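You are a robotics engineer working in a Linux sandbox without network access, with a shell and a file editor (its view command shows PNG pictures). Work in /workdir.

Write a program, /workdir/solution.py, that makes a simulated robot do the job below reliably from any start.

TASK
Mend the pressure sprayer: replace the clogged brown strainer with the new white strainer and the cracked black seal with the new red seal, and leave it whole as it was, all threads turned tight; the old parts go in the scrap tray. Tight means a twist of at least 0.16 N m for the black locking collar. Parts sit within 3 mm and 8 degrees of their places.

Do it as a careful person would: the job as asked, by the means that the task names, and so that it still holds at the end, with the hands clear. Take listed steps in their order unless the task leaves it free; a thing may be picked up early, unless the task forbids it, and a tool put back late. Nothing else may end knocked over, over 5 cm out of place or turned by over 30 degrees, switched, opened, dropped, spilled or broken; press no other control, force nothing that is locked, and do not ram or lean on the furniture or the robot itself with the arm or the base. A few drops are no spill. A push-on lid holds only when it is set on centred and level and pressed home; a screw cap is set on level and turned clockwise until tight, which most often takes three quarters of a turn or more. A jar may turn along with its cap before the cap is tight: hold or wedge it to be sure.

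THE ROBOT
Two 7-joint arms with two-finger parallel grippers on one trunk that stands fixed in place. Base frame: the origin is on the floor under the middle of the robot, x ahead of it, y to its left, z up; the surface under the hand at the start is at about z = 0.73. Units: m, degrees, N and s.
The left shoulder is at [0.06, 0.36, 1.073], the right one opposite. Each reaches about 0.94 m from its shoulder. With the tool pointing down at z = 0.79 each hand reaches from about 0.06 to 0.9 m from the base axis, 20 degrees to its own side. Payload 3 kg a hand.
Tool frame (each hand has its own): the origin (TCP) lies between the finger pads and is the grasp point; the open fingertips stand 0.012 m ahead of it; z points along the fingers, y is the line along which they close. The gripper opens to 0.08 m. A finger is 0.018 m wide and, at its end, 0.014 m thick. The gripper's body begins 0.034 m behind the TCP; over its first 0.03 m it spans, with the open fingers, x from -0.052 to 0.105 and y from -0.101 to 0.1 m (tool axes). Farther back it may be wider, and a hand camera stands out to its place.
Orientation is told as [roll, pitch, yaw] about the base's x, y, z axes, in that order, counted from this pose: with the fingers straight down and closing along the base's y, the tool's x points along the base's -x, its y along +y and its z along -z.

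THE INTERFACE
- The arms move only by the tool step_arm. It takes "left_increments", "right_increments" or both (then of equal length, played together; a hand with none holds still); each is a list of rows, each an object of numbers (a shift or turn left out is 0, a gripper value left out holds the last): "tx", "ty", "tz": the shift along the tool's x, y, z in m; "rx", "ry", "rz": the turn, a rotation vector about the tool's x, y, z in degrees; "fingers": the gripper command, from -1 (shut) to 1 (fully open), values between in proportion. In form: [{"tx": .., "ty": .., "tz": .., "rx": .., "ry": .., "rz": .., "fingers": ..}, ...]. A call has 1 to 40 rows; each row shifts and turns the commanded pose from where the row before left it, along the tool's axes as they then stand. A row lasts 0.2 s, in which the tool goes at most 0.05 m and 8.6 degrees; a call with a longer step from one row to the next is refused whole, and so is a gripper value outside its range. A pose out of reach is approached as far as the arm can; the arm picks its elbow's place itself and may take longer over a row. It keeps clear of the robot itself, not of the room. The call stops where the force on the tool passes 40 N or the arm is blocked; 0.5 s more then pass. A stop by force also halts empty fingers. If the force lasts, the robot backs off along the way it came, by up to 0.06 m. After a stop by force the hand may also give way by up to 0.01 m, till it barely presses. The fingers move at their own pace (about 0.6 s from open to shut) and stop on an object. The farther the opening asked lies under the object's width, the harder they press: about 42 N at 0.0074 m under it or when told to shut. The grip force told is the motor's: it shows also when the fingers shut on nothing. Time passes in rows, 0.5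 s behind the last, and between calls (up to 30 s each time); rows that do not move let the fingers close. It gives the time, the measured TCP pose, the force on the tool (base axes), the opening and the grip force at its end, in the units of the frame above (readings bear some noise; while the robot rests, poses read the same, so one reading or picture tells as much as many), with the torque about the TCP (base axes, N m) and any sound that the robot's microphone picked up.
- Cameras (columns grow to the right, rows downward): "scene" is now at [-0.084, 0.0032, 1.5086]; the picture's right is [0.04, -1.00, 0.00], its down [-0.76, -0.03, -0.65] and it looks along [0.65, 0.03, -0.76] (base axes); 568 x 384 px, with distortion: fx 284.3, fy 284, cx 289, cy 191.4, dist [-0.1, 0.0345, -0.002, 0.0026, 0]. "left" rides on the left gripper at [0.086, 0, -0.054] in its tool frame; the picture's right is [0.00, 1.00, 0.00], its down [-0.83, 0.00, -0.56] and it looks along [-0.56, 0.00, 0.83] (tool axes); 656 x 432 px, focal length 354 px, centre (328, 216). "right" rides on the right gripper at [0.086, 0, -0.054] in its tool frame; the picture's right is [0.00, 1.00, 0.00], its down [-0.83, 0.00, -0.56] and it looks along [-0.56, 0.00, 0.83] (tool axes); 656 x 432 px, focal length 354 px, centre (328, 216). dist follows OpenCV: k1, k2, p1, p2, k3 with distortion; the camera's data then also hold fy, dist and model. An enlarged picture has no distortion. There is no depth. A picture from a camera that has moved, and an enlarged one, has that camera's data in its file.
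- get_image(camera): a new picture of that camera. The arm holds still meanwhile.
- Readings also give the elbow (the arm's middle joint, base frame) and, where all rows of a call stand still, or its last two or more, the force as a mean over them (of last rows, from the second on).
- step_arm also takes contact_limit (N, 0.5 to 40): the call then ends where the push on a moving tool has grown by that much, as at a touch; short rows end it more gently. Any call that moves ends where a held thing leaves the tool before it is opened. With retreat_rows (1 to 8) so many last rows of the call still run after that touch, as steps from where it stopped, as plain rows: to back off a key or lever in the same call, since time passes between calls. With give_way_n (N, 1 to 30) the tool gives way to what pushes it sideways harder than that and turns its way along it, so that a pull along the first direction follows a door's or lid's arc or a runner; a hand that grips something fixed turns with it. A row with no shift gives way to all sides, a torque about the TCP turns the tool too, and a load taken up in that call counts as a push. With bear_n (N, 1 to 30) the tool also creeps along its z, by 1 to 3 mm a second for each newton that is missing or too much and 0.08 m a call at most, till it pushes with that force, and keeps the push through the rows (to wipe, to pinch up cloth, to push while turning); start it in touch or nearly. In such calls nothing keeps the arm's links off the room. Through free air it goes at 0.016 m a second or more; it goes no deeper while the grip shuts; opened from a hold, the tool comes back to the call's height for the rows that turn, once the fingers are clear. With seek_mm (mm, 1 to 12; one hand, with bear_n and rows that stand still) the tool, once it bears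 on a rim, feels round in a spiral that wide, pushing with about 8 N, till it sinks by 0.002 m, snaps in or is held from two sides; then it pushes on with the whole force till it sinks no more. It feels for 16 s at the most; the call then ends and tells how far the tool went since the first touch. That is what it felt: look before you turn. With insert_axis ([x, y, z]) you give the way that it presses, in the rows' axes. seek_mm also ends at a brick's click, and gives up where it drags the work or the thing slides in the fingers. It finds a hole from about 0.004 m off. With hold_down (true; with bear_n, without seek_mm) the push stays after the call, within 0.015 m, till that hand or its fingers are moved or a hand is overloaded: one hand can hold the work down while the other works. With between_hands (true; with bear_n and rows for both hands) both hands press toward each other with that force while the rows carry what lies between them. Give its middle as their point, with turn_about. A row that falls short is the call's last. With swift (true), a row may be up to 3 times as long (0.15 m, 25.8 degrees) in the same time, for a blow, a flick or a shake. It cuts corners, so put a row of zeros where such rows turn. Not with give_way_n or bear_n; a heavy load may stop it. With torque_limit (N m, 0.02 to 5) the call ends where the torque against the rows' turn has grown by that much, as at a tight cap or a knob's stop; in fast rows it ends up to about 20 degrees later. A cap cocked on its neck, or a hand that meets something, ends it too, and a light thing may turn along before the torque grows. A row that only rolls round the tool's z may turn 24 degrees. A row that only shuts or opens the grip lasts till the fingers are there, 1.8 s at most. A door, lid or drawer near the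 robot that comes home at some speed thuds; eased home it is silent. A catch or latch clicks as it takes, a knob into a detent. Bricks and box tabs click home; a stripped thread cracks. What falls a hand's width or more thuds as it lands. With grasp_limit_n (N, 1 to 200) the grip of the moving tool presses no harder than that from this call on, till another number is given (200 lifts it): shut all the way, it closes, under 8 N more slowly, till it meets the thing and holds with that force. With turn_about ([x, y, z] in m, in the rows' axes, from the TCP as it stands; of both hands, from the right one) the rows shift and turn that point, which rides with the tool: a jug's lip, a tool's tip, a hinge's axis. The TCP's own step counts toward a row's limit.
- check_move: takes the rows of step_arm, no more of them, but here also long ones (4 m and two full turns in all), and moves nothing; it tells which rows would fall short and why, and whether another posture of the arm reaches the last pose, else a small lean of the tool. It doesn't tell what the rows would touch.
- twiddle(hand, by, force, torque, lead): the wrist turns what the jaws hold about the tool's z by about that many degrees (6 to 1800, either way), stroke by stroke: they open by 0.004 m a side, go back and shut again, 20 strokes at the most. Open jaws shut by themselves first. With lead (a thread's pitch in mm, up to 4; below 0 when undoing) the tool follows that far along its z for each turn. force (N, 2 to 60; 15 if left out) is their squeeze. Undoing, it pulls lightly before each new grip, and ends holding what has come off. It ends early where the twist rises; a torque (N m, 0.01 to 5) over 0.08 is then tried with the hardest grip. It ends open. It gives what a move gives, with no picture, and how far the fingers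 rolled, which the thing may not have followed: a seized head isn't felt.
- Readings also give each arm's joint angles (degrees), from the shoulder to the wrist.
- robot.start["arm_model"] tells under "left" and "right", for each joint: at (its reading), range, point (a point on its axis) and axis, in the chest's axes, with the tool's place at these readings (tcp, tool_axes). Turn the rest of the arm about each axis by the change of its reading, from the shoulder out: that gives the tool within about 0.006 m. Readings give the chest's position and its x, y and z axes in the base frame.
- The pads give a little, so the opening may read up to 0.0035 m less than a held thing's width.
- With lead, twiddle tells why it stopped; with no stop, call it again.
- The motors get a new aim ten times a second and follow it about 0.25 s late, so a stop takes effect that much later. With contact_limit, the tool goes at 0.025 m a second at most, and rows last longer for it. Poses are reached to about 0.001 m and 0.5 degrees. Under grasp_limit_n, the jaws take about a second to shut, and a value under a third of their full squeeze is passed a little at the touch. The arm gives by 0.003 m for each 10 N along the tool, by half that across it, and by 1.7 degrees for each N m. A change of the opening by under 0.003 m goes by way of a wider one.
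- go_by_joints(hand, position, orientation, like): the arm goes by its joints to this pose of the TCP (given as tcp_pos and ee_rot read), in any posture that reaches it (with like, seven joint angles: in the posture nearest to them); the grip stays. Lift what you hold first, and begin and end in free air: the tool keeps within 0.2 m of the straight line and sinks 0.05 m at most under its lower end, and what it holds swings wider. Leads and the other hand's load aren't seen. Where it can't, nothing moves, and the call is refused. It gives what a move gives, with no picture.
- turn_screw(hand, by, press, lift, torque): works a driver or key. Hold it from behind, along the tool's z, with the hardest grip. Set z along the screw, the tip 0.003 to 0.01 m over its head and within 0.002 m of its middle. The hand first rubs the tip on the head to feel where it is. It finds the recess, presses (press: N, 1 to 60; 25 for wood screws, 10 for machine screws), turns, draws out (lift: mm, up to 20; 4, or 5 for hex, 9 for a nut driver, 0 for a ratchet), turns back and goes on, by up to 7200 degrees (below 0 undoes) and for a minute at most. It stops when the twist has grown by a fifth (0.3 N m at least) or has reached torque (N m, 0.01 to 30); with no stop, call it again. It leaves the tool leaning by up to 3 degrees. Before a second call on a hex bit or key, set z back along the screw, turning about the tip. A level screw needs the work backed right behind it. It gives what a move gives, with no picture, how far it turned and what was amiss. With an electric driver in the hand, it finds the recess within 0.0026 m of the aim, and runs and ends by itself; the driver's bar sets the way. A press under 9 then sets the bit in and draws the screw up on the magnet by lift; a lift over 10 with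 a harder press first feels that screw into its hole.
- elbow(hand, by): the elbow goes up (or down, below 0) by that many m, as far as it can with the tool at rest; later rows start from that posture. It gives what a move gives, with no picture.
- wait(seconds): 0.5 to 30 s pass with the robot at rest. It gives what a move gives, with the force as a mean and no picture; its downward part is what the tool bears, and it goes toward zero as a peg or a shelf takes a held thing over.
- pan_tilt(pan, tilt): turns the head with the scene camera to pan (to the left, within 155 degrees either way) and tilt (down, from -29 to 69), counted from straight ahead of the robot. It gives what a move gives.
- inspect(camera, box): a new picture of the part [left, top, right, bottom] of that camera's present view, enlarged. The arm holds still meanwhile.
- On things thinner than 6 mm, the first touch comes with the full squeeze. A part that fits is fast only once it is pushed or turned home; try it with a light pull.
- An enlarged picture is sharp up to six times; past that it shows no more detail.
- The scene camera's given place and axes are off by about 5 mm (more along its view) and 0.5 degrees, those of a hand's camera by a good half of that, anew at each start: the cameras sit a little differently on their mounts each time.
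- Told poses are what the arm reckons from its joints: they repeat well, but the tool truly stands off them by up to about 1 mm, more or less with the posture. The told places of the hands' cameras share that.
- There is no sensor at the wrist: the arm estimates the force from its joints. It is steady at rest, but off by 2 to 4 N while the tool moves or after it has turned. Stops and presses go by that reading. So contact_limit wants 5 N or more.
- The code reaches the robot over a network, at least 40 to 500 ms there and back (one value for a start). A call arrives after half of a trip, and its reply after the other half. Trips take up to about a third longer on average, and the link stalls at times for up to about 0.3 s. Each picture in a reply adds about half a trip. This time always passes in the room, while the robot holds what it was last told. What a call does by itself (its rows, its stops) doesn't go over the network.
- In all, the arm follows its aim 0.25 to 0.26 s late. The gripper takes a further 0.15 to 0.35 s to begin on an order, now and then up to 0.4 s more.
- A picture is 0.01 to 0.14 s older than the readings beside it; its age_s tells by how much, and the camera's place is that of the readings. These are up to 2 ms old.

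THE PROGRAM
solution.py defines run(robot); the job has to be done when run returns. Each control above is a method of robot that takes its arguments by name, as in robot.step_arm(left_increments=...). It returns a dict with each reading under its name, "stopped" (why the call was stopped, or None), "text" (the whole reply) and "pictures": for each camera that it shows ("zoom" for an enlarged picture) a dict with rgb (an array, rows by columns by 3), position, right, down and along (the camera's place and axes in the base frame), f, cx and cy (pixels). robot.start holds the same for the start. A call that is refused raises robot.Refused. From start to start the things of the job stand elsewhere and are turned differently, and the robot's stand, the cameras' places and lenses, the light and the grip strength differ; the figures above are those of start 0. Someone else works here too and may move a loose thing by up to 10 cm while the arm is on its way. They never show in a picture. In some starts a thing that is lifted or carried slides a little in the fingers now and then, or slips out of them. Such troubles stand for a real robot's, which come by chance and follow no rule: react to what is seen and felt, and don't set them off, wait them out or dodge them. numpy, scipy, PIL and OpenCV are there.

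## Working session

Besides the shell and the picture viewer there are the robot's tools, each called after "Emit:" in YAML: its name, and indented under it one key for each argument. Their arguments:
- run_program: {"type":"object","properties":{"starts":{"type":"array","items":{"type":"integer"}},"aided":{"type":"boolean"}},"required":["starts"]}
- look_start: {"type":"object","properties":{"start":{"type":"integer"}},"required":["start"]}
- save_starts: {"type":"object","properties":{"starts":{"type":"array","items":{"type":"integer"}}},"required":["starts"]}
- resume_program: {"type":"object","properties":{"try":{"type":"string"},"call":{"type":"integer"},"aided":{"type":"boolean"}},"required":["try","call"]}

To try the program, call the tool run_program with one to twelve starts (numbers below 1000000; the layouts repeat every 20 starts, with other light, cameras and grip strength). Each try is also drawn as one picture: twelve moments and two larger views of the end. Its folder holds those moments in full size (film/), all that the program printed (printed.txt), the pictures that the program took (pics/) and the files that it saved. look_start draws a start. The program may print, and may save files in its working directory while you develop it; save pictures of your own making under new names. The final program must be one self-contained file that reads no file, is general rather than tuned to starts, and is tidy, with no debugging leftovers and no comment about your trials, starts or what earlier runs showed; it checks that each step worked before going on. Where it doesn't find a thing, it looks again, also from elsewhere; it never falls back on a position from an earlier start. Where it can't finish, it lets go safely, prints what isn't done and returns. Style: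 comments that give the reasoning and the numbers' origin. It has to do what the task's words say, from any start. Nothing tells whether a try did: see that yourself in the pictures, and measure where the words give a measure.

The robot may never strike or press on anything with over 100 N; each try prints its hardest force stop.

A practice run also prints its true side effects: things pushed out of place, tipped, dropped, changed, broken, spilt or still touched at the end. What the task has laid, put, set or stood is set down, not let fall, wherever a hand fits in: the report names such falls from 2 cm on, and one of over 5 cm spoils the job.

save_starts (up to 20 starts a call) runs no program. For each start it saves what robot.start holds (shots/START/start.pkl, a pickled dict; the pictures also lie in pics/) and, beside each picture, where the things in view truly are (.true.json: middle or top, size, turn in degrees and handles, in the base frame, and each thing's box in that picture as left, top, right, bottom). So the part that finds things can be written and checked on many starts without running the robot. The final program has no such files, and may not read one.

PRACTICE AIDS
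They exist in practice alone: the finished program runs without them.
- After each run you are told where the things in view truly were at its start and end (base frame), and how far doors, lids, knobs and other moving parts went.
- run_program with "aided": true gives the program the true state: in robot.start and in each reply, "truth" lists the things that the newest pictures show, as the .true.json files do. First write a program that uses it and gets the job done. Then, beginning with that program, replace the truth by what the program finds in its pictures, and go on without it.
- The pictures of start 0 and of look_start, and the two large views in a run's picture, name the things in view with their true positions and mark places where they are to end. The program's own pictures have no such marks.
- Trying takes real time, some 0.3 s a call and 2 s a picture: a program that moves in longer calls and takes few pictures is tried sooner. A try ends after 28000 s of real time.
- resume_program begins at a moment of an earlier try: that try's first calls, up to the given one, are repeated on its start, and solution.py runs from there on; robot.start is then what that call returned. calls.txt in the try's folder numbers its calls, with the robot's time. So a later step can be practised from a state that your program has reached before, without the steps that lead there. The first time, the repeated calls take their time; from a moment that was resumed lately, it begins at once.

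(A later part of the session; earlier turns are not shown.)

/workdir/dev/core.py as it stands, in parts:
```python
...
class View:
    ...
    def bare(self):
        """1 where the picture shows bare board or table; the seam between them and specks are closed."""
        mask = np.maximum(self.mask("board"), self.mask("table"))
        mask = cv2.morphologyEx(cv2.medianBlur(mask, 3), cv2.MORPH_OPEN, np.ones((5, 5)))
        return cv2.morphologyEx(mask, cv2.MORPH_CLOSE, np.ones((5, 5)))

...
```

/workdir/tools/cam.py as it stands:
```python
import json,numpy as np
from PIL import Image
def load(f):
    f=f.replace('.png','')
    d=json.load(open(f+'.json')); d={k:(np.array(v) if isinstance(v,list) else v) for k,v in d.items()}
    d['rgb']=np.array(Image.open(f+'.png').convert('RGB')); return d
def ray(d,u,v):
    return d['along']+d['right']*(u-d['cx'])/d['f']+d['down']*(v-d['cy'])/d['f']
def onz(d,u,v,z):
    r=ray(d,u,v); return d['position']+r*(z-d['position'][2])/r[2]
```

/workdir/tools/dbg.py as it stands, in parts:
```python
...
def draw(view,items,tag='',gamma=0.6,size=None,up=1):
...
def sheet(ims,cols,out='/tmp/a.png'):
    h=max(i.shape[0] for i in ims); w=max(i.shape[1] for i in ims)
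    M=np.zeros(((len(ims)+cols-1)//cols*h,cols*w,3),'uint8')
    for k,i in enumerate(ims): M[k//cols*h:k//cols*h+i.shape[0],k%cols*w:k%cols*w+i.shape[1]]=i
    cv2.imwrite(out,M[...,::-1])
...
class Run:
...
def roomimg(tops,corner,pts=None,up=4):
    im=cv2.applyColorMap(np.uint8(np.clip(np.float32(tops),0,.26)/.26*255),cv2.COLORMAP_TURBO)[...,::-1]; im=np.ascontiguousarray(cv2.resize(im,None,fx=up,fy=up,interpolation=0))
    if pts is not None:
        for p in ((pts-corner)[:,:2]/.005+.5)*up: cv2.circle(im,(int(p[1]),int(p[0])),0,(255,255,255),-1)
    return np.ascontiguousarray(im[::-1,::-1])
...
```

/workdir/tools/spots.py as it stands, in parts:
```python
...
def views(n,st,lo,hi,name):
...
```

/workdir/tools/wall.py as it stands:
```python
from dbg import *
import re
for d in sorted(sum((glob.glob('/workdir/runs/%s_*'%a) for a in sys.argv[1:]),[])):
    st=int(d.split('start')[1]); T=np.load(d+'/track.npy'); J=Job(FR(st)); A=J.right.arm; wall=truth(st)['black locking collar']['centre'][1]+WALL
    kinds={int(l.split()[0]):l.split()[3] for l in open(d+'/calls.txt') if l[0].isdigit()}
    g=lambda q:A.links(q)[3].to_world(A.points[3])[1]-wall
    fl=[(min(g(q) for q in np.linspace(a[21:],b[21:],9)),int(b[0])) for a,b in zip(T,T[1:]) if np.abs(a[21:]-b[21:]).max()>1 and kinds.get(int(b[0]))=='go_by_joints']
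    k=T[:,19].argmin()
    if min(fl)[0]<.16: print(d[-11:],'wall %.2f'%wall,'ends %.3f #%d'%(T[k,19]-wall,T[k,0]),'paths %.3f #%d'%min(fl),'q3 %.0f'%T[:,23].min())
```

Emit:
run_program:
  starts: [30,53,38,42,37,48,49,51]
  aided: true

```text
start 30: the program ran to its end; ended at 1014 s after 727 calls; force stops 0; side effects: none; picture: runs/022_start30/film.png
truly, at the start (base frame, m): new white strainer middle [0.565, -0.008, 0.78], turned 178.0 degrees; new red seal middle [0.548, -0.157, 0.744], turned -39.0 degrees; yellow-handled air pump middle [0.455, 0.14, 0.917], turned -90.0 degrees; black locking collar middle [0.455, 0.14, 0.922], turned -90.0 degrees; scrap tray top [0.383, -0.065, 0.742], turned -90.0 degrees; blue spray button middle [0.57, 0.55, 0.837], slid to -0.0 (shut 0.0, open 0.005); blue spray head middle [0.57, 0.55, 0.805], turned 0.0 degrees; green spray button middle [0.68, 0.57, 0.839], slid to -0.0 (shut 0.0, open 0.005); white spray button middle [0.562, -0.255, 0.839], slid to -0.0 (shut 0.0, open 0.005); green spray head middle [0.68, 0.57, 0.807], turned -120.0 degrees; pressure sprayer tank middle [0.455, 0.147, 0.826], turned -90.0 degrees; pink spray button middle [0.632, -0.282, 0.837], slid to -0.0 (shut 0.0, open 0.005); white spray head middle [0.562, -0.255, 0.807], turned 70.0 degrees; purple spray button middle [0.689, -0.273, 0.837], slid to -0.0 (shut 0.0, open 0.005); blue-topped spray bottle middle [0.57, 0.55, 0.776], turned 0.0 degrees; pink spray head middle [0.632, -0.282, 0.805], turned -140.0 degrees
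truly, at the end (base frame, m): new white strainer middle [0.455, 0.14, 0.881], turned 51.0 degrees; yellow-handled air pump middle [0.455, 0.14, 0.917], turned -11.0 degrees; black locking collar middle [0.455, 0.14, 0.922], turned 119.0 degrees; clogged brown strainer middle [0.383, -0.024, 0.784], turned -142.0 degrees; cracked black seal middle [0.393, -0.085, 0.748], turned 100.0 degrees; scrap tray top [0.383, -0.065, 0.742], turned -90.0 degrees; white spray button middle [0.562, -0.255, 0.839], slid to -0.0 (shut 0.0, open 0.005); white spray head middle [0.562, -0.255, 0.807], turned 70.0 degrees; pressure sprayer tank middle [0.455, 0.147, 0.826], turned -89.0 degrees; blue spray button middle [0.57, 0.55, 0.837], slid to -0.0 (shut 0.0, open 0.005)
truly, parts that move: blue spray button slides from 0 (shut) to 5 (open) mm: -0 at the start, -0 to -0 on the way, -0 at the end; green spray button slides from 0 (shut) to 5 (open) mm: -0 at the start, -0 to -0 on the way, -0 at the end; white spray button slides from 0 (shut) to 5 (open) mm: -0 at the start, -0 to -0 on the way, -0 at the end; pink spray button slides from 0 (shut) to 5 (open) mm: -0 at the start, -0 to -0 on the way, -0 at the end; purple spray button slides from 0 (shut) to 5 (open) mm: -0 at the start, -0 to -0 on the way, -0 at the end; flip lid of the solution bottle turns from 0 (shut) to 150 (open) degrees: -0 at the start, -0 to -0 on the way, -0 at the end; dip tube of the green head turns from -32 (shut) to 32 (open) degrees: -0.1 at the start, -0.1 to -0.1 on the way, -0.1 at the end; dip tube of the white head turns from -32 (shut) to 32 (open) degrees: -0.1 at the start, -0.1 to -0.1 on the way, -0.1 at the end
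Setback: the collar slipped out of the fingers.
Setback: the old seal slipped out of the fingers.
Setback: the old strainer slipped out of the fingers.
Setback: the new strainer slipped out of the fingers.
Setback: the pump slipped out of the fingers.
The sprayer is mended and the old parts are in the scrap tray.

start 53: the program ran to its end; ended at 1289 s after 704 calls; force stops 0; side effects: sprayer collar on the floor; picture: runs/022_start53/film.png
truly, at the start (base frame, m): new white strainer middle [0.739, 0.009, 0.78], turned -47.0 degrees; new red seal middle [0.732, 0.089, 0.744], turned 128.0 degrees; yellow-handled air pump middle [0.605, 0.14, 0.917], turned -90.0 degrees; black locking collar middle [0.605, 0.14, 0.922], turned -90.0 degrees; scrap tray top [0.533, -0.065, 0.742], turned -90.0 degrees; white spray button middle [0.712, -0.255, 0.839], slid to -0.0 (shut 0.0, open 0.005); white spray head middle [0.712, -0.255, 0.807], turned 70.0 degrees; pink spray button middle [0.782, -0.282, 0.837], slid to -0.0 (shut 0.0, open 0.005); pink spray head middle [0.782, -0.282, 0.805], turned -140.0 degrees; scrap tray middle [0.533, -0.065, 0.753], turned -90.0 degrees; pressure sprayer tank middle [0.605, 0.147, 0.826], turned -90.0 degrees; white-topped spray bottle middle [0.712, -0.255, 0.777], turned 70.0 degrees; purple spray button middle [0.839, -0.273, 0.837], slid to -0.0 (shut 0.0, open 0.005); dip tube of the white head middle [0.712, -0.251, 0.756], turned to -0.1 degrees (shut -32.0, open 32.0); purple spray head middle [0.839, -0.273, 0.805], turned -30.0 degrees; pink-topped spray bottle middle [0.782, -0.282, 0.776], turned -140.0 degrees
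truly, at the end (base frame, m): new white strainer middle [0.605, 0.139, 0.881], turned -8.0 degrees; new red seal middle [0.605, 0.139, 0.926], turned 163.0 degrees; yellow-handled air pump middle [0.605, 0.139, 0.917], turned -24.0 degrees; black locking collar middle [-1.106, -0.506, 0.028], turned -102.0 degrees; clogged brown strainer middle [0.514, -0.017, 0.784], turned -143.0 degrees; cracked black seal middle [0.534, -0.066, 0.748], turned -88.0 degrees; scrap tray top [0.533, -0.065, 0.742], turned -90.0 degrees
truly, parts that move: white spray button slides from 0 (shut) to 5 (open) mm: -0 at the start, -0 to -0 on the way, -0 at the end; pink spray button slides from 0 (shut) to 5 (open) mm: -0 at the start, -0 to -0 on the way, -0 at the end; purple spray button slides from 0 (shut) to 5 (open) mm: -0 at the start, -0 to -0 on the way, -0 at the end; dip tube of the white head turns from -32 (shut) to 32 (open) degrees: -0.1 at the start, -0.1 to -0.1 on the way, -0.1 at the end; blue spray button slides from 0 (shut) to 5 (open) mm: -0 at the start, -0 to -0 on the way, -0 at the end; green spray button slides from 0 (shut) to 5 (open) mm: -0 at the start, -0 to -0 on the way, -0 at the end; dip tube of the pink head turns from -32 (shut) to 32 (open) degrees: -0.1 at the start, -0.1 to -0.1 on the way, -0.1 at the end; flip lid of the solution bottle turns from 0 (shut) to 150 (open) degrees: -0 at the start, -0 to -0 on the way, -0 at the end
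Setback: the collar slipped out of the fingers.
Setback: the pump slipped out of the fingers.
Setback: the collar was not found.
Setback: the collar was not found.
Setback: the collar was not found.
Setback: the collar was not found.
Setback: the collar was not found.
Stopped: 5 tries went wrong. Not done: put back the collar, tighten the collar, check the scrap tray.

start 38: the program ran to its end; ended at 759 s after 512 calls; force stops 0; side effects: none; picture: runs/022_start38/film.png
truly, at the start (base frame, m): new white strainer middle [0.5, 0.008, 0.78], turned -12.0 degrees; new red seal middle [0.482, -0.186, 0.74], turned 162.0 degrees; yellow-handled air pump middle [0.405, 0.14, 0.917], turned -90.0 degrees; black locking collar middle [0.405, 0.14, 0.922], turned -90.0 degrees; scrap tray top [0.333, -0.065, 0.742], turned -90.0 degrees; pressure sprayer tank middle [0.405, 0.147, 0.826], turned -90.0 degrees; white spray button middle [0.512, -0.255, 0.839], slid to -0.0 (shut 0.0, open 0.005); pink spray button middle [0.582, -0.282, 0.837], slid to -0.0 (shut 0.0, open 0.005); white spray head middle [0.512, -0.255, 0.807], turned 70.0 degrees; purple spray button middle [0.639, -0.273, 0.837], slid to -0.0 (shut 0.0, open 0.005); pink spray head middle [0.582, -0.282, 0.805], turned -140.0 degrees; flip lid of the solution bottle middle [0.744, -0.289, 0.893], turned to -0.0 degrees (shut 0.0, open 150.0); teal cap middle [0.744, -0.289, 0.883], turned 160.0 degrees; purple spray head middle [0.639, -0.273, 0.805], turned -30.0 degrees; blue spray button middle [0.52, 0.55, 0.837], slid to -0.0 (shut 0.0, open 0.005); sprayer repair board middle [0.395, 0.14, 0.756], turned -90.0 degrees
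truly, at the end (base frame, m): new white strainer middle [0.5, 0.008, 0.78], turned -12.0 degrees; new red seal middle [0.482, -0.186, 0.74], turned 162.0 degrees; yellow-handled air pump middle [0.48, 0.314, 0.801], turned -62.0 degrees; black locking collar middle [0.354, 0.375, 0.756], turned 169.0 degrees; clogged brown strainer middle [0.323, 0.053, 0.759], turned -98.0 degrees; cracked black seal middle [0.334, -0.074, 0.748], turned 151.0 degrees; scrap tray top [0.333, -0.065, 0.742], turned -90.0 degrees; white spray button middle [0.512, -0.255, 0.839], slid to -0.0 (shut 0.0, open 0.005); white spray head middle [0.512, -0.255, 0.807], turned 70.0 degrees; blue spray button middle [0.52, 0.55, 0.837], slid to -0.0 (shut 0.0, open 0.005); pink spray button middle [0.582, -0.282, 0.837], slid to -0.0 (shut 0.0, open 0.005); pressure sprayer tank middle [0.405, 0.147, 0.826], turned -89.0 degrees; blue spray head middle [0.52, 0.55, 0.805], turned 0.0 degrees; pink spray head middle [0.582, -0.282, 0.805], turned -140.0 degrees
truly, parts that move: white spray button slides from 0 (shut) to 5 (open) mm: -0 at the start, -0 to -0 on the way, -0 at the end; pink spray button slides from 0 (shut) to 5 (open) mm: -0 at the start, -0 to -0 on the way, -0 at the end; purple spray button slides from 0 (shut) to 5 (open) mm: -0 at the start, -0 to -0 on the way, -0 at the end; flip lid of the solution bottle turns from 0 (shut) to 150 (open) degrees: -0 at the start, -0 to -0 on the way, -0 at the end; blue spray button slides from 0 (shut) to 5 (open) mm: -0 at the start, -0 to -0 on the way, -0 at the end; dip tube of the white head turns from -32 (shut) to 32 (open) degrees: -0.1 at the start, -0.1 to -0.1 on the way, -0.1 at the end; green spray button slides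 from 0 (shut) to 5 (open) mm: -0 at the start, -0 to -0 on the way, -0 at the end
Setback: the old strainer slipped out of the fingers.
Setback: the fingers did not close on the old strainer.
Setback: the fingers did not close on the old strainer.
Setback: the fingers did not close on the old strainer.
Setback: no hand can get at the old strainer.
Stopped: 5 tries went wrong. Not done: scrap the old strainer, fit the new strainer, fit the new seal, put back the pump, put back the collar, tighten the collar, check the scrap tray.

start 42: the program ran to its end; ended at 837 s after 581 calls; force stops 0; side effects: none; picture: runs/022_start42/film.png
truly, at the start (base frame, m): new white strainer middle [0.558, -0.068, 0.78], turned 122.0 degrees; new red seal middle [0.578, -0.187, 0.738], turned -105.0 degrees; yellow-handled air pump middle [0.455, 0.14, 0.917], turned -90.0 degrees; black locking collar middle [0.455, 0.14, 0.922], turned -90.0 degrees; scrap tray top [0.383, -0.065, 0.742], turned -90.0 degrees; white spray button middle [0.562, -0.255, 0.839], slid to -0.0 (shut 0.0, open 0.005); white spray head middle [0.562, -0.255, 0.807], turned 70.0 degrees; pink spray button middle [0.632, -0.282, 0.837], slid to -0.0 (shut 0.0, open 0.005); pink spray head middle [0.632, -0.282, 0.805], turned -140.0 degrees; purple spray button middle [0.689, -0.273, 0.837], slid to -0.0 (shut 0.0, open 0.005); purple spray head middle [0.689, -0.273, 0.805], turned -30.0 degrees; flip lid of the solution bottle middle [0.794, -0.289, 0.893], turned to -0.0 degrees (shut 0.0, open 150.0); teal cap middle [0.794, -0.289, 0.883], turned 160.0 degrees; white-topped spray bottle middle [0.562, -0.255, 0.777], turned 70.0 degrees; pressure sprayer tank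 middle [0.455, 0.147, 0.826], turned -90.0 degrees; dip tube of the white head middle [0.562, -0.251, 0.756], turned to -0.1 degrees (shut -32.0, open 32.0)
truly, at the end (base frame, m): new white strainer middle [0.455, 0.139, 0.881], turned 147.0 degrees; yellow-handled air pump middle [0.455, 0.14, 0.917], turned -2.0 degrees; black locking collar middle [0.455, 0.14, 0.922], turned 14.0 degrees; clogged brown strainer middle [0.362, -0.023, 0.784], turned -133.0 degrees; cracked black seal middle [0.383, -0.075, 0.748], turned 152.0 degrees; scrap tray top [0.383, -0.065, 0.742], turned -90.0 degrees; white spray button middle [0.562, -0.255, 0.839], slid to -0.0 (shut 0.0, open 0.005); white spray head middle [0.562, -0.255, 0.807], turned 70.0 degrees; pressure sprayer tank middle [0.455, 0.147, 0.826], turned -89.0 degrees
truly, parts that move: white spray button slides from 0 (shut) to 5 (open) mm: -0 at the start, -0 to -0 on the way, -0 at the end; pink spray button slides from 0 (shut) to 5 (open) mm: -0 at the start, -0 to -0 on the way, -0 at the end; purple spray button slides from 0 (shut) to 5 (open) mm: -0 at the start, -0 to -0 on the way, -0 at the end; flip lid of the solution bottle turns from 0 (shut) to 150 (open) degrees: -0 at the start, -0 to -0 on the way, -0 at the end; dip tube of the white head turns from -32 (shut) to 32 (open) degrees: -0.1 at the start, -0.1 to -0.1 on the way, -0.1 at the end; blue spray button slides from 0 (shut) to 5 (open) mm: -0 at the start, -0 to -0 on the way, -0 at the end; green spray button slides from 0 (shut) to 5 (open) mm: -0 at the start, -0 to -0 on the way, -0 at the end; dip tube of the pink head turns from -32 (shut) to 32 (open) degrees: -0.1 at the start, -0.1 to -0.1 on the way, -0.1 at the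 end
Setback: the old strainer slipped out of the fingers.
Setback: the new strainer slipped out of the fingers.
Setback: the pump slipped out of the fingers.
The sprayer is mended and the old parts are in the scrap tray.

start 37: the program ran to its end; ended at 727 s after 412 calls; force stops 3, the hardest at 40 N; side effects: sprayer old seal was dropped, not set down; picture: runs/022_start37/film.png
truly, at the start (base frame, m): new white strainer middle [0.432, -0.052, 0.78], turned 88.0 degrees; new red seal middle [0.537, -0.139, 0.744], turned 90.0 degrees; yellow-handled air pump middle [0.405, 0.14, 0.917], turned -90.0 degrees; black locking collar middle [0.405, 0.14, 0.922], turned -90.0 degrees; scrap tray top [0.333, -0.065, 0.742], turned -90.0 degrees; flip lid of the solution bottle middle [0.744, -0.289, 0.893], turned to -0.0 degrees (shut 0.0, open 150.0); teal cap middle [0.744, -0.289, 0.883], turned 160.0 degrees; purple spray button middle [0.639, -0.273, 0.837], slid to -0.0 (shut 0.0, open 0.005); pink spray button middle [0.582, -0.282, 0.837], slid to -0.0 (shut 0.0, open 0.005); purple spray head middle [0.639, -0.273, 0.805], turned -30.0 degrees; blue spray button middle [0.52, 0.55, 0.837], slid to -0.0 (shut 0.0, open 0.005); pink spray head middle [0.582, -0.282, 0.805], turned -140.0 degrees; green spray button middle [0.63, 0.57, 0.839], slid to -0.0 (shut 0.0, open 0.005); white spray head middle [0.512, -0.255, 0.807], turned 70.0 degrees; blue spray head middle [0.52, 0.55, 0.805], turned 0.0 degrees; green spray head middle [0.63, 0.57, 0.807], turned -120.0 degrees
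truly, at the end (base frame, m): new white strainer middle [0.433, -0.055, 0.78], turned 85.0 degrees; new red seal middle [0.537, -0.139, 0.744], turned 90.0 degrees; yellow-handled air pump middle [0.48, 0.314, 0.801], turned -62.0 degrees; black locking collar middle [0.356, 0.375, 0.756], turned 171.0 degrees; clogged brown strainer middle [0.405, 0.141, 0.881], turned -90.0 degrees; cracked black seal middle [0.452, -0.008, 0.753], turned 178.0 degrees; scrap tray top [0.333, -0.065, 0.742], turned -90.0 degrees; white spray button middle [0.512, -0.255, 0.839], slid to -0.0 (shut 0.0, open 0.005); white spray head middle [0.512, -0.255, 0.807], turned 70.0 degrees; blue spray button middle [0.52, 0.55, 0.837], slid to -0.0 (shut 0.0, open 0.005); pink spray button middle [0.582, -0.282, 0.837], slid to -0.0 (shut 0.0, open 0.005); pressure sprayer tank middle [0.405, 0.147, 0.826], turned -90.0 degrees; blue spray head middle [0.52, 0.55, 0.805], turned 0.0 degrees; pink spray head middle [0.582, -0.282, 0.805], turned -140.0 degrees
truly, parts that move: flip lid of the solution bottle turns from 0 (shut) to 150 (open) degrees: -0 at the start, -0 to -0 on the way, -0 at the end; purple spray button slides from 0 (shut) to 5 (open) mm: -0 at the start, -0 to -0 on the way, -0 at the end; pink spray button slides from 0 (shut) to 5 (open) mm: -0 at the start, -0 to -0 on the way, -0 at the end; blue spray button slides from 0 (shut) to 5 (open) mm: -0 at the start, -0 to -0 on the way, -0 at the end; green spray button slides from 0 (shut) to 5 (open) mm: -0 at the start, -0 to -0 on the way, -0 at the end; white spray button slides from 0 (shut) to 5 (open) mm: -0 at the start, -0 to -0 on the way, -0 at the end; dip tube of the white head turns from -32 (shut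) to 32 (open) degrees: -0.1 at the start, -0.1 to -0.1 on the way, -0.1 at the end; dip tube of the pink head turns from -32 (shut) to 32 (open) degrees: -0.1 at the start, -0.1 to -0.1 on the way, -0.1 at the end
Setback: the pump slipped out of the fingers.
Setback: something is in the way of the old seal.
Setback: the old seal slipped out of the fingers.
Setback: the right hand was held up on its way.
Setback: the right hand was held up on its way.
Setback: the right hand was held up on its way.
Stopped: 5 tries went wrong. Not done: scrap the old seal, scrap the old strainer, fit the new strainer, fit the new seal, put back the pump, put back the collar, tighten the collar, check the scrap tray.

start 48: the program ran to its end; ended at 749 s after 486 calls; force stops 0; side effects: sprayer old strainer was dropped, not set down; picture: runs/022_start48/film.png
truly, at the start (base frame, m): new white strainer middle [0.603, 0.116, 0.78], turned 10.0 degrees; new red seal middle [0.566, -0.079, 0.744], turned -77.0 degrees; yellow-handled air pump middle [0.505, 0.14, 0.917], turned -90.0 degrees; black locking collar middle [0.505, 0.14, 0.922], turned -90.0 degrees; scrap tray top [0.433, -0.065, 0.742], turned -90.0 degrees; white spray button middle [0.612, -0.255, 0.839], slid to -0.0 (shut 0.0, open 0.005); pink spray button middle [0.682, -0.282, 0.837], slid to -0.0 (shut 0.0, open 0.005); white spray head middle [0.612, -0.255, 0.807], turned 70.0 degrees; purple spray button middle [0.739, -0.273, 0.837], slid to -0.0 (shut 0.0, open 0.005); pink spray head middle [0.682, -0.282, 0.805], turned -140.0 degrees; purple spray head middle [0.739, -0.273, 0.805], turned -30.0 degrees; flip lid of the solution bottle middle [0.844, -0.289, 0.893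], turned to -0.0 degrees (shut 0.0, open 150.0); teal cap middle [0.844, -0.289, 0.883], turned 160.0 degrees; white-topped spray bottle middle [0.612, -0.255, 0.777], turned 70.0 degrees; dip tube of the white head middle [0.612, -0.251, 0.756], turned to -0.1 degrees (shut -32.0, open 32.0); pink-topped spray bottle middle [0.682, -0.282, 0.776], turned -140.0 degrees
truly, at the end (base frame, m): new white strainer middle [0.603, 0.116, 0.78], turned 10.0 degrees; new red seal middle [0.566, -0.079, 0.744], turned -77.0 degrees; yellow-handled air pump middle [0.581, 0.315, 0.801], turned -68.0 degrees; black locking collar middle [0.454, 0.374, 0.756], turned 168.0 degrees; clogged brown strainer middle [0.173, 0.088, 0.067], turned -49.0 degrees; cracked black seal middle [0.432, -0.066, 0.748], turned -88.0 degrees; scrap tray top [0.433, -0.065, 0.742], turned -90.0 degrees; white spray button middle [0.612, -0.255, 0.839], slid to -0.0 (shut 0.0, open 0.005)
truly, parts that move: white spray button slides from 0 (shut) to 5 (open) mm: -0 at the start, -0 to -0 on the way, -0 at the end; pink spray button slides from 0 (shut) to 5 (open) mm: -0 at the start, -0 to -0 on the way, -0 at the end; purple spray button slides from 0 (shut) to 5 (open) mm: -0 at the start, -0 to -0 on the way, -0 at the end; flip lid of the solution bottle turns from 0 (shut) to 150 (open) degrees: -0 at the start, -0 to -0 on the way, -0 at the end; dip tube of the white head turns from -32 (shut) to 32 (open) degrees: -0.1 at the start, -0.1 to -0.1 on the way, -0.1 at the end; blue spray button slides from 0 (shut) to 5 (open) mm: -0 at the start, -0 to -0 on the way, -0 at the end; green spray button slides from 0 (shut) to 5 (open) mm: -0 at the start, -0 to -0 on the way, -0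 at the end; dip tube of the pink head turns from -32 (shut) to 32 (open) degrees: -0.1 at the start, -0.1 to -0.1 on the way, -0.1 at the end
Setback: the pump slipped out of the fingers.
Setback: the old strainer slipped out of the fingers.
Setback: the old strainer was not found.
Setback: the old strainer was not found.
Setback: the old strainer was not found.
Setback: the old strainer was not found.
Stopped: 5 tries went wrong. Not done: scrap the old strainer, fit the new strainer, fit the new seal, put back the pump, put back the collar, tighten the collar, check the scrap tray.

start 49: the program ran to its end; ended at 1006 s after 610 calls; force stops 0; side effects: none; picture: runs/022_start49/film.png
truly, at the start (base frame, m): new white strainer middle [0.639, 0.065, 0.78], turned -146.0 degrees; new red seal middle [0.545, -0.164, 0.744], turned 38.0 degrees; yellow-handled air pump middle [0.505, 0.14, 0.917], turned -90.0 degrees; black locking collar middle [0.505, 0.14, 0.922], turned -90.0 degrees; scrap tray top [0.433, -0.065, 0.742], turned -90.0 degrees; white spray button middle [0.612, -0.255, 0.839], slid to -0.0 (shut 0.0, open 0.005); white spray head middle [0.612, -0.255, 0.807], turned 70.0 degrees; pink spray button middle [0.682, -0.282, 0.837], slid to -0.0 (shut 0.0, open 0.005); pressure sprayer tank middle [0.505, 0.147, 0.826], turned -90.0 degrees; pink spray head middle [0.682, -0.282, 0.805], turned -140.0 degrees; white-topped spray bottle middle [0.612, -0.255, 0.777], turned 70.0 degrees; dip tube of the white head middle [0.612, -0.251, 0.756], turned to -0.1 degrees (shut -32.0, open 32.0); purple spray button middle [0.739, -0.273, 0.837], slid to -0.0 (shut 0.0, open 0.005); purple spray head middle [0.739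, -0.273, 0.805], turned -30.0 degrees; scrap tray middle [0.433, -0.065, 0.753], turned -90.0 degrees; pink-topped spray bottle middle [0.682, -0.282, 0.776], turned -140.0 degrees
truly, at the end (base frame, m): new white strainer middle [0.505, 0.14, 0.881], turned 22.0 degrees; new red seal middle [0.505, 0.14, 0.926], turned 100.0 degrees; yellow-handled air pump middle [0.506, 0.14, 0.917], turned -16.0 degrees; black locking collar middle [0.505, 0.14, 0.922], turned 0.0 degrees; clogged brown strainer middle [0.413, -0.017, 0.784], turned -139.0 degrees; cracked black seal middle [0.433, -0.066, 0.748], turned -89.0 degrees; scrap tray top [0.433, -0.065, 0.742], turned -90.0 degrees; white spray button middle [0.612, -0.255, 0.839], slid to -0.0 (shut 0.0, open 0.005)
truly, parts that move: white spray button slides from 0 (shut) to 5 (open) mm: -0 at the start, -0 to -0 on the way, -0 at the end; pink spray button slides from 0 (shut) to 5 (open) mm: -0 at the start, -0 to -0 on the way, -0 at the end; dip tube of the white head turns from -32 (shut) to 32 (open) degrees: -0.1 at the start, -0.1 to -0.1 on the way, -0.1 at the end; purple spray button slides from 0 (shut) to 5 (open) mm: -0 at the start, -0 to -0 on the way, -0 at the end; flip lid of the solution bottle turns from 0 (shut) to 150 (open) degrees: -0 at the start, -0 to -0 on the way, -0 at the end; blue spray button slides from 0 (shut) to 5 (open) mm: -0 at the start, -0 to -0 on the way, -0 at the end; green spray button slides from 0 (shut) to 5 (open) mm: -0 at the start, -0 to -0 on the way, -0 at the end; dip tube of the pink head turns from -32 (shut) to 32 (open) degrees: -0.1 at the start, -0.1 to -0.1 on the way, -0.1 at the end
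Setback: the new strainer slipped out of the fingers.
Setback: the new seal slipped out of the fingers.
Setback: the pump slipped out of the fingers.
The sprayer is mended and the old parts are in the scrap tray.

start 51: the program ran to its end; ended at 599 s after 428 calls; force stops 0; side effects: none; picture: runs/022_start51/film.png
truly, at the start (base frame, m): new white strainer middle [0.536, 0.019, 0.78], turned -8.0 degrees; new red seal middle [0.502, 0.146, 0.744], turned 136.0 degrees; yellow-handled air pump middle [0.405, 0.14, 0.917], turned -90.0 degrees; black locking collar middle [0.405, 0.14, 0.922], turned -90.0 degrees; scrap tray top [0.333, -0.065, 0.742], turned -90.0 degrees; flip lid of the solution bottle middle [0.744, -0.289, 0.893], turned to -0.0 degrees (shut 0.0, open 150.0); teal cap middle [0.744, -0.289, 0.883], turned 160.0 degrees; purple spray button middle [0.639, -0.273, 0.837], slid to -0.0 (shut 0.0, open 0.005); pink spray button middle [0.582, -0.282, 0.837], slid to -0.0 (shut 0.0, open 0.005); white spray button middle [0.512, -0.255, 0.839], slid to -0.0 (shut 0.0, open 0.005); purple spray head middle [0.639, -0.273, 0.805], turned -30.0 degrees; pressure sprayer leaflet middle [0.712, 0.008, 0.863], turned -88.0 degrees; pink spray head middle [0.582, -0.282, 0.805], turned -140.0 degrees; white spray head middle [0.512, -0.255, 0.807], turned 70.0 degrees; blue spray button middle [0.52, 0.55, 0.837], slid to -0.0 (shut 0.0, open 0.005); green spray button middle [0.63, 0.57, 0.839], slid to -0.0 (shut 0.0, open 0.005)
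truly, at the end (base frame, m): new white strainer middle [0.404, 0.14, 0.881], turned 31.0 degrees; new red seal middle [0.404, 0.14, 0.926], turned -92.0 degrees; yellow-handled air pump middle [0.405, 0.14, 0.917], turned -12.0 degrees; black locking collar middle [0.405, 0.14, 0.922], turned 40.0 degrees; clogged brown strainer middle [0.312, -0.024, 0.784], turned -148.0 degrees; cracked black seal middle [0.334, -0.075, 0.748], turned 151.0 degrees; scrap tray top [0.333, -0.065, 0.742], turned -90.0 degrees; white spray button middle [0.512, -0.255, 0.839], slid to -0.0 (shut 0.0, open 0.005); white spray head middle [0.512, -0.255, 0.807], turned 70.0 degrees; blue spray button middle [0.52, 0.55, 0.837], slid to -0.0 (shut 0.0, open 0.005); pink spray button middle [0.582, -0.282, 0.837], slid to -0.0 (shut 0.0, open 0.005); pressure sprayer tank middle [0.405, 0.147, 0.826], turned -91.0 degrees; blue spray head middle [0.52, 0.55, 0.805], turned 0.0 degrees; pink spray head middle [0.582, -0.282, 0.805], turned -140.0 degrees; white-topped spray bottle middle [0.512, -0.255, 0.777], turned 70.0 degrees
truly, parts that move: flip lid of the solution bottle turns from 0 (shut) to 150 (open) degrees: -0 at the start, -0 to -0 on the way, -0 at the end; purple spray button slides from 0 (shut) to 5 (open) mm: -0 at the start, -0 to -0 on the way, -0 at the end; pink spray button slides from 0 (shut) to 5 (open) mm: -0 at the start, -0 to -0 on the way, -0 at the end; white spray button slides from 0 (shut) to 5 (open) mm: -0 at the start, -0 to -0 on the way, -0 at the end; blue spray button slides from 0 (shut) to 5 (open) mm: -0 at the start, -0 to -0 on the way, -0 at the end; green spray button slides from 0 (shut) to 5 (open) mm: -0 at the start, -0 to -0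 on the way, -0 at the end; dip tube of the white head turns from -32 (shut) to 32 (open) degrees: -0.1 at the start, -0.1 to -0.1 on the way, -0.1 at the end; dip tube of the pink head turns from -32 (shut) to 32 (open) degrees: -0.1 at the start, -0.1 to -0.1 on the way, -0.1 at the end
Setback: the collar slipped out of the fingers.
Setback: the collar slipped out of the fingers.
The sprayer is mended and the old parts are in the scrap tray.
```

```bash
cd /workdir; for d in runs/022_*; do echo $d; grep -E 'comes_off|EARLY' $d/log.txt | cut -c1-100; done; ./py tools/wall.py 022
```

```text
runs/022_start30
#94 128s    comes_off rise 0 min 0.096 at0 0.096 at7 0.304 max 0.446
#97 131s    comes_off rise 0 min 0.136 at0 0.136 at7 0.299 max 0.447
#97 131s    comes_off -> True
#157 210s    comes_off rise -2 min 0.143 at0 0.186 at7 0.363 max 0.462
#160 212s    comes_off rise -2 min 0.165 at0 0.192 at7 0.349 max 0.466
#160 212s    comes_off -> True
runs/022_start37
#80 136s    comes_off rise 5 min 0.101 at0 0.219 at7 0.153 max 0.400
#82 139s    comes_off -> False
#82 139s EARLY LIFT False
#101 175s    comes_off rise 1 min 0.128 at0 0.136 at7 0.325 max 0.554
#104 179s    comes_off rise 2 min 0.219 at0 0.241 at7 0.302 max 0.501
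#104 179s    comes_off -> True
runs/022_start38
#80 114s    comes_off rise 7 min 0.065 at0 0.282 at7 0.065 max 0.343
#82 116s    comes_off -> False
#82 116s EARLY LIFT False
#101 147s    comes_off rise 0 min 0.105 at0 0.105 at7 0.300 max 0.476
#104 150s    comes_off rise 1 min 0.187 at0 0.194 at7 0.285 max 0.442
#104 150s    comes_off -> True
runs/022_start42
#80 107s    comes_off rise 1 min 0.116 at0 0.122 at7 0.247 max 0.433
#83 110s    comes_off rise 15 min 0.117 at0 0.428 at7 0.297 max 0.454
#85 113s    comes_off -> False
#85 113s EARLY LIFT False
#104 142s    comes_off rise 1 min 0.080 at0 0.093 at7 0.237 max 0.411
#107 144s    comes_off rise 1 min 0.124 at0 0.135 at7 0.222 max 0.371
#107 144s    comes_off -> True
runs/022_start48
#80 113s    comes_off rise 2 min 0.120 at0 0.162 at7 0.245 max 0.457
#83 116s    comes_off rise 15 min 0.206 at0 0.440 at7 0.316 max 0.465
#85 119s    comes_off -> False
#85 119s EARLY LIFT False
#104 150s    comes_off rise 1 min 0.135 at0 0.149 at7 0.320 max 0.503
#107 153s    comes_off rise 1 min 0.207 at0 0.217 at7 0.312 max 0.498
#107 153s    comes_off -> True
runs/022_start49
#94 152s    comes_off rise 0 min 0.104 at0 0.104 at7 0.355 max 0.537
#97 155s    comes_off rise 1 min 0.165 at0 0.174 at7 0.330 max 0.521
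#97 155s    comes_off -> True
runs/022_start51
#80 108s    comes_off rise 4 min 0.106 at0 0.203 at7 0.163 max 0.384
#82 110s    comes_off -> False
#82 110s EARLY LIFT False
#101 139s    comes_off rise 0 min 0.079 at0 0.079 at7 0.226 max 0.409
#104 142s    comes_off rise 1 min 0.124 at0 0.132 at7 0.211 max 0.356
#104 142s    comes_off -> True
runs/022_start53
#94 136s    comes_off rise 0 min 0.084 at0 0.084 at7 0.234 max 0.381
#97 139s    comes_off rise 1 min 0.140 at0 0.141 at7 0.224 max 0.357
#97 139s    comes_off -> True
022_start30 wall -0.55 ends 0.148 #280 paths 0.125 #279 q3 -6
022_start37 wall -0.55 ends 0.150 #245 paths 0.140 #394 q3 -4
022_start38 wall -0.55 ends 0.198 #398 paths 0.158 #25 q3 0
022_start42 wall -0.55 ends 0.112 #394 paths 0.112 #395 q3 -9
022_start49 wall -0.55 ends 0.142 #313 paths 0.140 #351 q3 -7
022_start51 wall -0.55 ends 0.197 #257 paths 0.160 #25 q3 -0
```

```bash
cd /workdir && sed -n '/ scrap old seal/,$p' runs/022_start37/log.txt | grep -v 'see_tray\|leaflet_face' | cut -c1-190 | head -70
```

```text
#144 254s scrap old seal
#144 254s find_tray
#161 283s    rec r35 see_on_tank old seal OK 0.79 sc 0.53 tint 0.82 [-1.3 1.1 5.8] tilt 1.11 err [-0.1 -0.3 -0.1] ttilt 0
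#161 283s    fit r36 see_on_tank SEAL 0.79 [-1.4 1.1 5.9] tilt 1.15
#161 283s    fit r37 see_on_tank SEAL 0.80 [-1.2 0.9 5.9] tilt 0.00
#161 283s lift_off left old seal
#164 289s    feel 30.00 left 0.22 off [0.3 0.0 0.2] F [-0.6 2.4 -0.6]
#165 292s    shut left True 44.50
#168 295s    grip r38 old seal 0.81 [-0.9 0.1 19.0] was [0.2 0.0 18.5] lean [0.5 -0.2] err [0.6 -0.3 -0.7] ttilt 0
#168 295s    fit r39 lift_off STRAINER 0.81 [-0.7 0.6 -75.0] tilt 0.32
#168 295s put_down left
#168 295s    choose r40 left cost 1.00 clear 16.97 [0.4 -0.3 -152.6] [-72.7 -204.3 22.9]
#171 304s    grip r41 old seal 0.83 [-0.7 0.1 18.8] was [-0.9 0.1 19.0] lean [0.2 -0.3] err [-0.9 -0.9 -0.4] ttilt 1
#173 306s    fit r42 put_down TRAY 0.78 [-73.7 -205.6 -176.0] tilt 0.00
#175 310s      > step_arm stopped in row 6 (left hand): TOUCH
#175 310s    feel 32.00 left 13.93 off [0.9 -0.2 0.0] F [-0.9 -2.4 -0.2]
#176 311s !!! Mishap something is in the way of the old seal
#176 311s scrap old seal
#176 311s find_tray
#186 329s      > step_arm heard: thud | stopped in row 5 (left hand): the held thing left the tool
#186 329s !!! Mishap the old seal slipped out of the fingers
#186 329s scrap old seal
#186 329s find_tray
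#220 386s    rec r46 see_on_tank old seal NO 0.59 sc 0.42 tint 0.02 [-0.6 1.0 -2.4] tilt 1.22 err [-47.6 148.8 164.7] ttilt 155
#220 386s pick_up old seal
#220 386s find old seal
#225 396s    rec r48 shown old seal NO 0.42 sc 0.47 0.52 tint 0.99 [27.0 -195.0 -160.2] tilt 177.33 err [-19.8 -47.6 -5.1] ttilt 155
#225 396s    rec r50 shown old seal OK 0.90 sc 0.56 0.68 tint 0.99 [46.6 -145.5 -163.4] tilt 157.19 err [1.6 0.8 -7.8] ttilt 155
#228 402s    rec r51 shown old seal OK 0.79 sc 0.60 0.52 tint 0.87 [47.3 -145.6 -159.3] tilt 155.29 err [2.5 0.6 -3.6] ttilt 155
#228 402s    fit r53 look_for SEAL 0.90 [45.8 -145.9 -156.4] tilt 155.29
#256 449s    choose r55 right cost 10.53 clear 14.02 [3.4 4.1 140.4] [48.6 -148.2 15.3] [23.0 64.0]
#259 458s      > step_arm stopped in row 6 (right hand): the force on the tool passed its limit at 40 N (the readings are from after the stop); the commande
#259 458s !!! Mishap the right hand was held up on its way
#259 458s scrap old seal
#259 458s find_tray
#291 513s find_tray
#296 522s    rec r59 is_scrapped old seal OK 0.59 sc 0.52 tint 0.84 [48.0 -148.0 -158.2] tilt 159.22 err [3.0 -1.4 -2.7] ttilt 155
#296 522s pick_up old seal
#296 522s find old seal
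#300 531s    rec r60 shown old seal OK 0.82 sc 0.59 0.55 tint 0.98 [45.8 -146.1 -158.1] tilt 154.90 err [0.9 -0.1 -2.4] ttilt 155
#303 536s    rec r62 shown old seal OK 0.77 sc 0.56 0.50 tint 0.88 [50.0 -145.0 -165.1] tilt 154.44 err [5.4 1.4 -9.4] ttilt 155
#303 536s    fit r64 look_for SEAL 0.88 [45.7 -146.3 -156.5] tilt 154.91
#331 583s    choose r66 right cost 10.49 clear 13.17 [3.0 3.9 142.2] [48.6 -148.5 15.3] [23.0 64.0]
#334 591s      > step_arm stopped in row 6 (right hand): the force on the tool passed its limit at 40 N (the readings are from after the stop); the commande
#334 591s !!! Mishap the right hand was held up on its way
#334 591s scrap old seal
#334 591s find_tray
#366 646s find_tray
#371 655s    rec r70 is_scrapped old seal OK 0.83 sc 0.58 tint 0.86 [47.9 -147.1 -158.2] tilt 155.90 err [3.1 -0.9 -2.6] ttilt 155
#371 655s pick_up old seal
#371 655s find old seal
#375 663s    rec r71 shown old seal OK 0.80 sc 0.55 0.53 tint 0.99 [45.8 -146.1 -159.3] tilt 156.34 err [0.9 0.0 -3.7] ttilt 155
#378 668s    rec r73 shown old seal OK 0.81 sc 0.60 0.50 tint 0.86 [49.2 -145.4 -162.8] tilt 155.18 err [4.5 1.0 -7.2] ttilt 155
#378 668s    fit r75 look_for SEAL 0.87 [45.7 -146.3 -156.1] tilt 155.43
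#405 710s    choose r77 right cost 10.54 clear 13.12 [3.3 4.3 142.3] [48.6 -148.5 15.6] [23.0 64.0]
#408 719s      > step_arm stopped in row 6 (right hand): the force on the tool passed its limit at 40 N (the readings are from after the stop); the commande
#408 719s !!! Mishap the right hand was held up on its way
#408 719s clear_hands
#412 727s end cpu 31.05 ['stops so far: 3, the hardest at 40 N']
```

```bash
cd /workdir && cat tools/dbg.py; grep -h -B1 ' feel ' runs/02[02]_*/log.txt runs/01[89]_*/log.txt | grep -A1 TOUCH | grep feel | awk '{print $4,$6,$NF}' | sort -n | tr '\n' ';' | cut -c1-2500
```

```text
import sys; sys.path.insert(0,'/workdir/dev'); sys.path.insert(0,'/workdir/tools')
from core import *
import pickle,json,glob,time
from cam import load
np.set_printoptions(precision=2,suppress=True,linewidth=170)
def draw(view,items,tag='',gamma=0.6,size=None,up=1):
    im=(255*(view.rgb/255)**gamma).astype('uint8').copy()
    if up!=1: im=cv2.resize(im,None,fx=up,fy=up,interpolation=cv2.INTER_CUBIC)
    for k,it in enumerate(items):
        for p in view.outline(*it)[1]:
            cv2.circle(im,tuple(np.int32(((p+.5)*up-.5)*16)),16,[(0,255,0),(255,0,255),(0,255,255),(255,255,0)][k%4],-1,cv2.LINE_AA,4)
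    if size: im=cv2.resize(im,size,interpolation=cv2.INTER_AREA)
    cv2.putText(im,tag,(4,14),0,0.45,(255,255,0))
    return im
def sheet(ims,cols,out='/tmp/a.png'):
    h=max(i.shape[0] for i in ims); w=max(i.shape[1] for i in ims)
    M=np.zeros(((len(ims)+cols-1)//cols*h,cols*w,3),'uint8')
    for k,i in enumerate(ims): M[k//cols*h:k//cols*h+i.shape[0],k%cols*w:k%cols*w+i.shape[1]]=i
    cv2.imwrite(out,M[...,::-1])
def ringres(shape,obs,reach=1*MM):
    """per outline corner / side: dr,dz (mm) that the pictures ask for. obs=[(view,pose,others)]"""
    acc={}
    for view,pose,others in obs:
        P,px,n=view.outline(shape,pose,others)
        if not len(P): continue
        m,c=view.nearest_edges(px,n,reach*view.scale(P[0]))
        L=pose.to_local(P); r=np.hypot(L[:,0],L[:,1]); out=unit(L*[1,1,0])@pose.axes.T
        J=np.einsum('ni,nij->nj',n,view.slopes(P))/view.scale(P[0]); m=m/view.scale(P[0])/MM
        for i in range(len(P)):
            d=np.hypot(*(shape.outline-[r[i],L[i,2]]).T); k=d.argmin()
            key=('ring',int(k),*np.round(shape.outline[k]/MM,1).tolist()) if d[k]<1e-6 else ('side',0,float(round(r[i]/MM,1)),0)
            acc.setdefault(key,[]).append((J[i]@out[i],J[i]@pose.up,m[i],c[i]))
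    for key in sorted(acc):
        a=np.array(acc[key]); x=np.zeros(2)
        for it in range(8):
            e=a[:,2]-a[:,:2]@x; w=a[:,3]/(1+(e/0.25)**2)**2
            x=np.linalg.solve(a[:,:2].T@(a[:,:2]*w[:,None])+np.eye(2)*.3,a[:,:2].T@(w*a[:,2]))
        print(key,'n',len(a),'dr,dz',x,'found %.2f'%np.mean((a[:,3]>.4)&(abs(e)<.3)))
def truth(s):
    T={}
    for f in glob.glob(f'/workdir/shots/{s%20}/pics/*.true.json'):
        d=json.load(open(f))
        for v in d.values():
            if isinstance(v,list):
                for t in v:
                    if isinstance(t,dict): T[t['name']]=t
    return T
import core
class Run:
    def __init__(s,n,st):
        s.d='/workdir/runs/%03d_start%d'%(n,st); s.R=pickle.load(open(s.d+'/rec.pkl','rb'))
        s.pics=sorted((f[:-4] for f in glob.glob(s.d+'/pics/*.png') if '/000_' not in f),key=lambda f:int(f.split('/')[-1].split('_')[0]))
    def view(s,v): return View(load(s.pics[v['seq']]),Pose(*v['cam']),[(Pose(*a),b,c) for a,b,c in v['blinds']],v['green'])
    def __getitem__(s,k):
        r=dict(s.R[k]); r['views']=[s.view(v) for v in r.get('views',[])]
        if 'shape' in r: r['shape']=getattr(core,r['shape']); r['others']=[(getattr(core,a),Pose(*p)) for a,p in r['others']]
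        for k in ('pose','guess','first','board','tray'):
            if r.get(k) is not None: r[k]=Pose(*r[k])
        return type('R',(),r)
    def show(s,ks,cols=3,size=(420,277)):
        sheet([draw(v,[(r.shape,r.pose,r.others)] if hasattr(r,'shape') else [],'r%d'%k,size=size) for k in ks for r in [s[k]] for v in (r.views if r.who=='room' else r.views[-1:])],cols)
def roomimg(tops,corner,pts=None,up=4):
    im=cv2.applyColorMap(np.uint8(np.clip(np.float32(tops),0,.26)/.26*255),cv2.COLORMAP_TURBO)[...,::-1]; im=np.ascontiguousarray(cv2.resize(im,None,fx=up,fy=up,interpolation=0))
    if pts is not None:
        for p in ((pts-corner)[:,:2]/.005+.5)*up: cv2.circle(im,(int(p[1]),int(p[0])),0,(255,255,255),-1)
    return np.ascontiguousarray(im[::-1,::-1])
class FR:
    Refused=Exception
    def __init__(s,n): s.start=pickle.load(open(f'/workdir/shots/{n%20}/start.pkl','rb'))
def scene_view(s):
    p=dict(FR(s).start['pictures']['scene'])
    K=np.array([[p.get('fx',p['f']),0,p['cx']-.5],[0,p.get('fy',p['f']),p['cy']-.5],[0,0,1]]); K2=K.copy(); K2[1,1]=K2[0,0]
    p['rgb']=cv2.undistort(p['rgb'],K,np.array(p['dist']),None,K2); return View(p)
def setup(n,st,k,name):
    R=Run(n,st); m=R[k]; J=Job(FR(st)); B=J.bench; B.board,B.tray=m.board,m.tray; J.left.arm.wall=J.right.arm.wall=B.board.foot[1]+WALL
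    if hasattr(m,'leaflet'): B.leaflet=Pose(*m.leaflet)
    else: B.see_leaflet(scene_view(st))
    for p,q in zip(B.parts,m.parts): p.pose=q and Pose(*q)
    p=getattr(J,name); return R,J,p,m
def limits(J,p,room,n=8):
    N=J.bench.board.foot; out=[]
    for c,pose,pts,rad,w in J.grasps(p):
        P=pose.to_world(pts); d=ndimage.map_coordinates(room.distance,((P-room.corner)/room.CELL).T,order=1,mode='nearest')
        out.append((d.min(),c,pose,pts[d.argmin()],P[d.argmin()],w))
    for d,c,pose,a,b,w in best_first(out)[:n]:
        def why(h):
            q=h.posture(pose) if J.may_take(h,pose) else None
            return 'x' if q is None else 'f%.0f%s'%((room.clearance(h.arm.forearm(q))-Arm.RADIUS)/MM,'+' if J.reaches(h,pose,room) else '-')
        print('%.1f cost %.1f'%(d/MM,c/MM),J.left.angles(pose).round(),'pt',(a/MM).round(),'world',((b-N)/MM).round(),[why(h) for h in (J.left,J.right)],J.way_out(room,p,pose,w))
8.12 3.71 2.0];8.28 3.00 2.3];8.30 4.22 -0.6];8.31 1.46 1.1];9.00 4.02 -0.7];9.00 4.83 0.9];9.00 5.40 1.1];9.00 5.50 1.3];32.00 1.73 0.2];32.00 1.76 -0.4];32.00 1.80 0.6];32.00 1.86 -2.5];32.00 1.88 -0.1];32.00 1.90 -0.3];32.00 1.92 -0.4];32.00 1.95 1.7];32.00 1.98 -0.3];32.00 1.98 -1.2];32.00 1.98 1.4];32.00 13.93 -0.2];32.00 2.01 2.4];32.00 2.03 1.6];32.00 2.08 -0.7];32.00 2.13 0.5];32.00 2.16 0.1];32.00 2.16 0.2];32.00 2.17 0.3];32.00 2.18 0.5];32.00 2.21 -0.2];32.00 2.23 0.2];32.00 2.24 -0.1];32.00 2.25 -1.1];32.00 2.26 0.8];32.00 2.32 -0.1];32.00 2.34 0.7];32.00 2.34 2.5];32.00 2.35 -0.1];32.00 2.36 -0.6];32.00 2.36 -0.8];32.00 2.36 1.0];32.00 2.37 1.2];32.00 2.38 0.8];32.00 2.39 0.1];32.00 2.40 -0.5];32.00 2.41 0.2];32.00 2.47 -0.1];32.00 2.47 0.3];32.00 2.49 0.0];32.00 2.60 -0.4];32.00 2.66 1.2];32.00 2.81 1.8];32.00 2.90 0.8];32.00 2.99 1.4];32.00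 3.02 0.5];32.00 3.09 0.3];32.00 3.14 0.1];32.00 3.15 -0.5];32.00 3.22 2.1];32.00 3.24 -0.5];32.00 3.25 1.6];32.00 3.31 0.7];32.00 3.61 0.4];40.00 1.54 -0.3];61.64 1.35 1.0];61.73 1.55 -0.4];69.59 4.49 0.1];69.94 4.82 -1.5];70.03 4.65 0.4];70.03 5.25 0.3];70.03 5.54 2.0];70.05 4.06 0.0];70.05 5.97 0.1];70.06 4.47 -0.3];70.06 4.68 -1.3];70.06 6.49 -0.2];70.07 5.07 1.9];70.08 3.48 0.5];70.08 5.49 0.1];70.08 5.64 0.9];70.09 4.64 0.9];70.11 5.85 0.9];70.13 5.23 2.5];70.13 5.75 0.1];70.19 5.19 2.3];70.19 8.32 0.1];70.20 4.90 0.6];70.24 4.34 0.5];72.81 1.54 0.5];
```

```bash
cd /workdir && ./py - <<'EOF'
import sys; sys.path.insert(0,'tools')
from dbg import *
R=Run(22,37); m=R[55]
ims=[]
for v in m.views[:3]:
    ims.append(draw(v,[],size=(480,316)))
for v in m.views[:3]:
    b=v.bare(); im=(255*(v.rgb/255)**.6).astype('uint8'); im[b>0]=(im[b>0]*.5+[100,0,0]).astype('uint8'); ims.append(cv2.resize(im,(480,316)))
ims.append(cv2.resize(roomimg(m.tops,m.corner,m.pts),(316,316)))
ims.append(draw(R[41].views[0],[],size=(480,316))); ims.append(draw(R[42].views[0],[],size=(480,316)))
sheet(ims,3)
EOF
```

```text
(no output)
```

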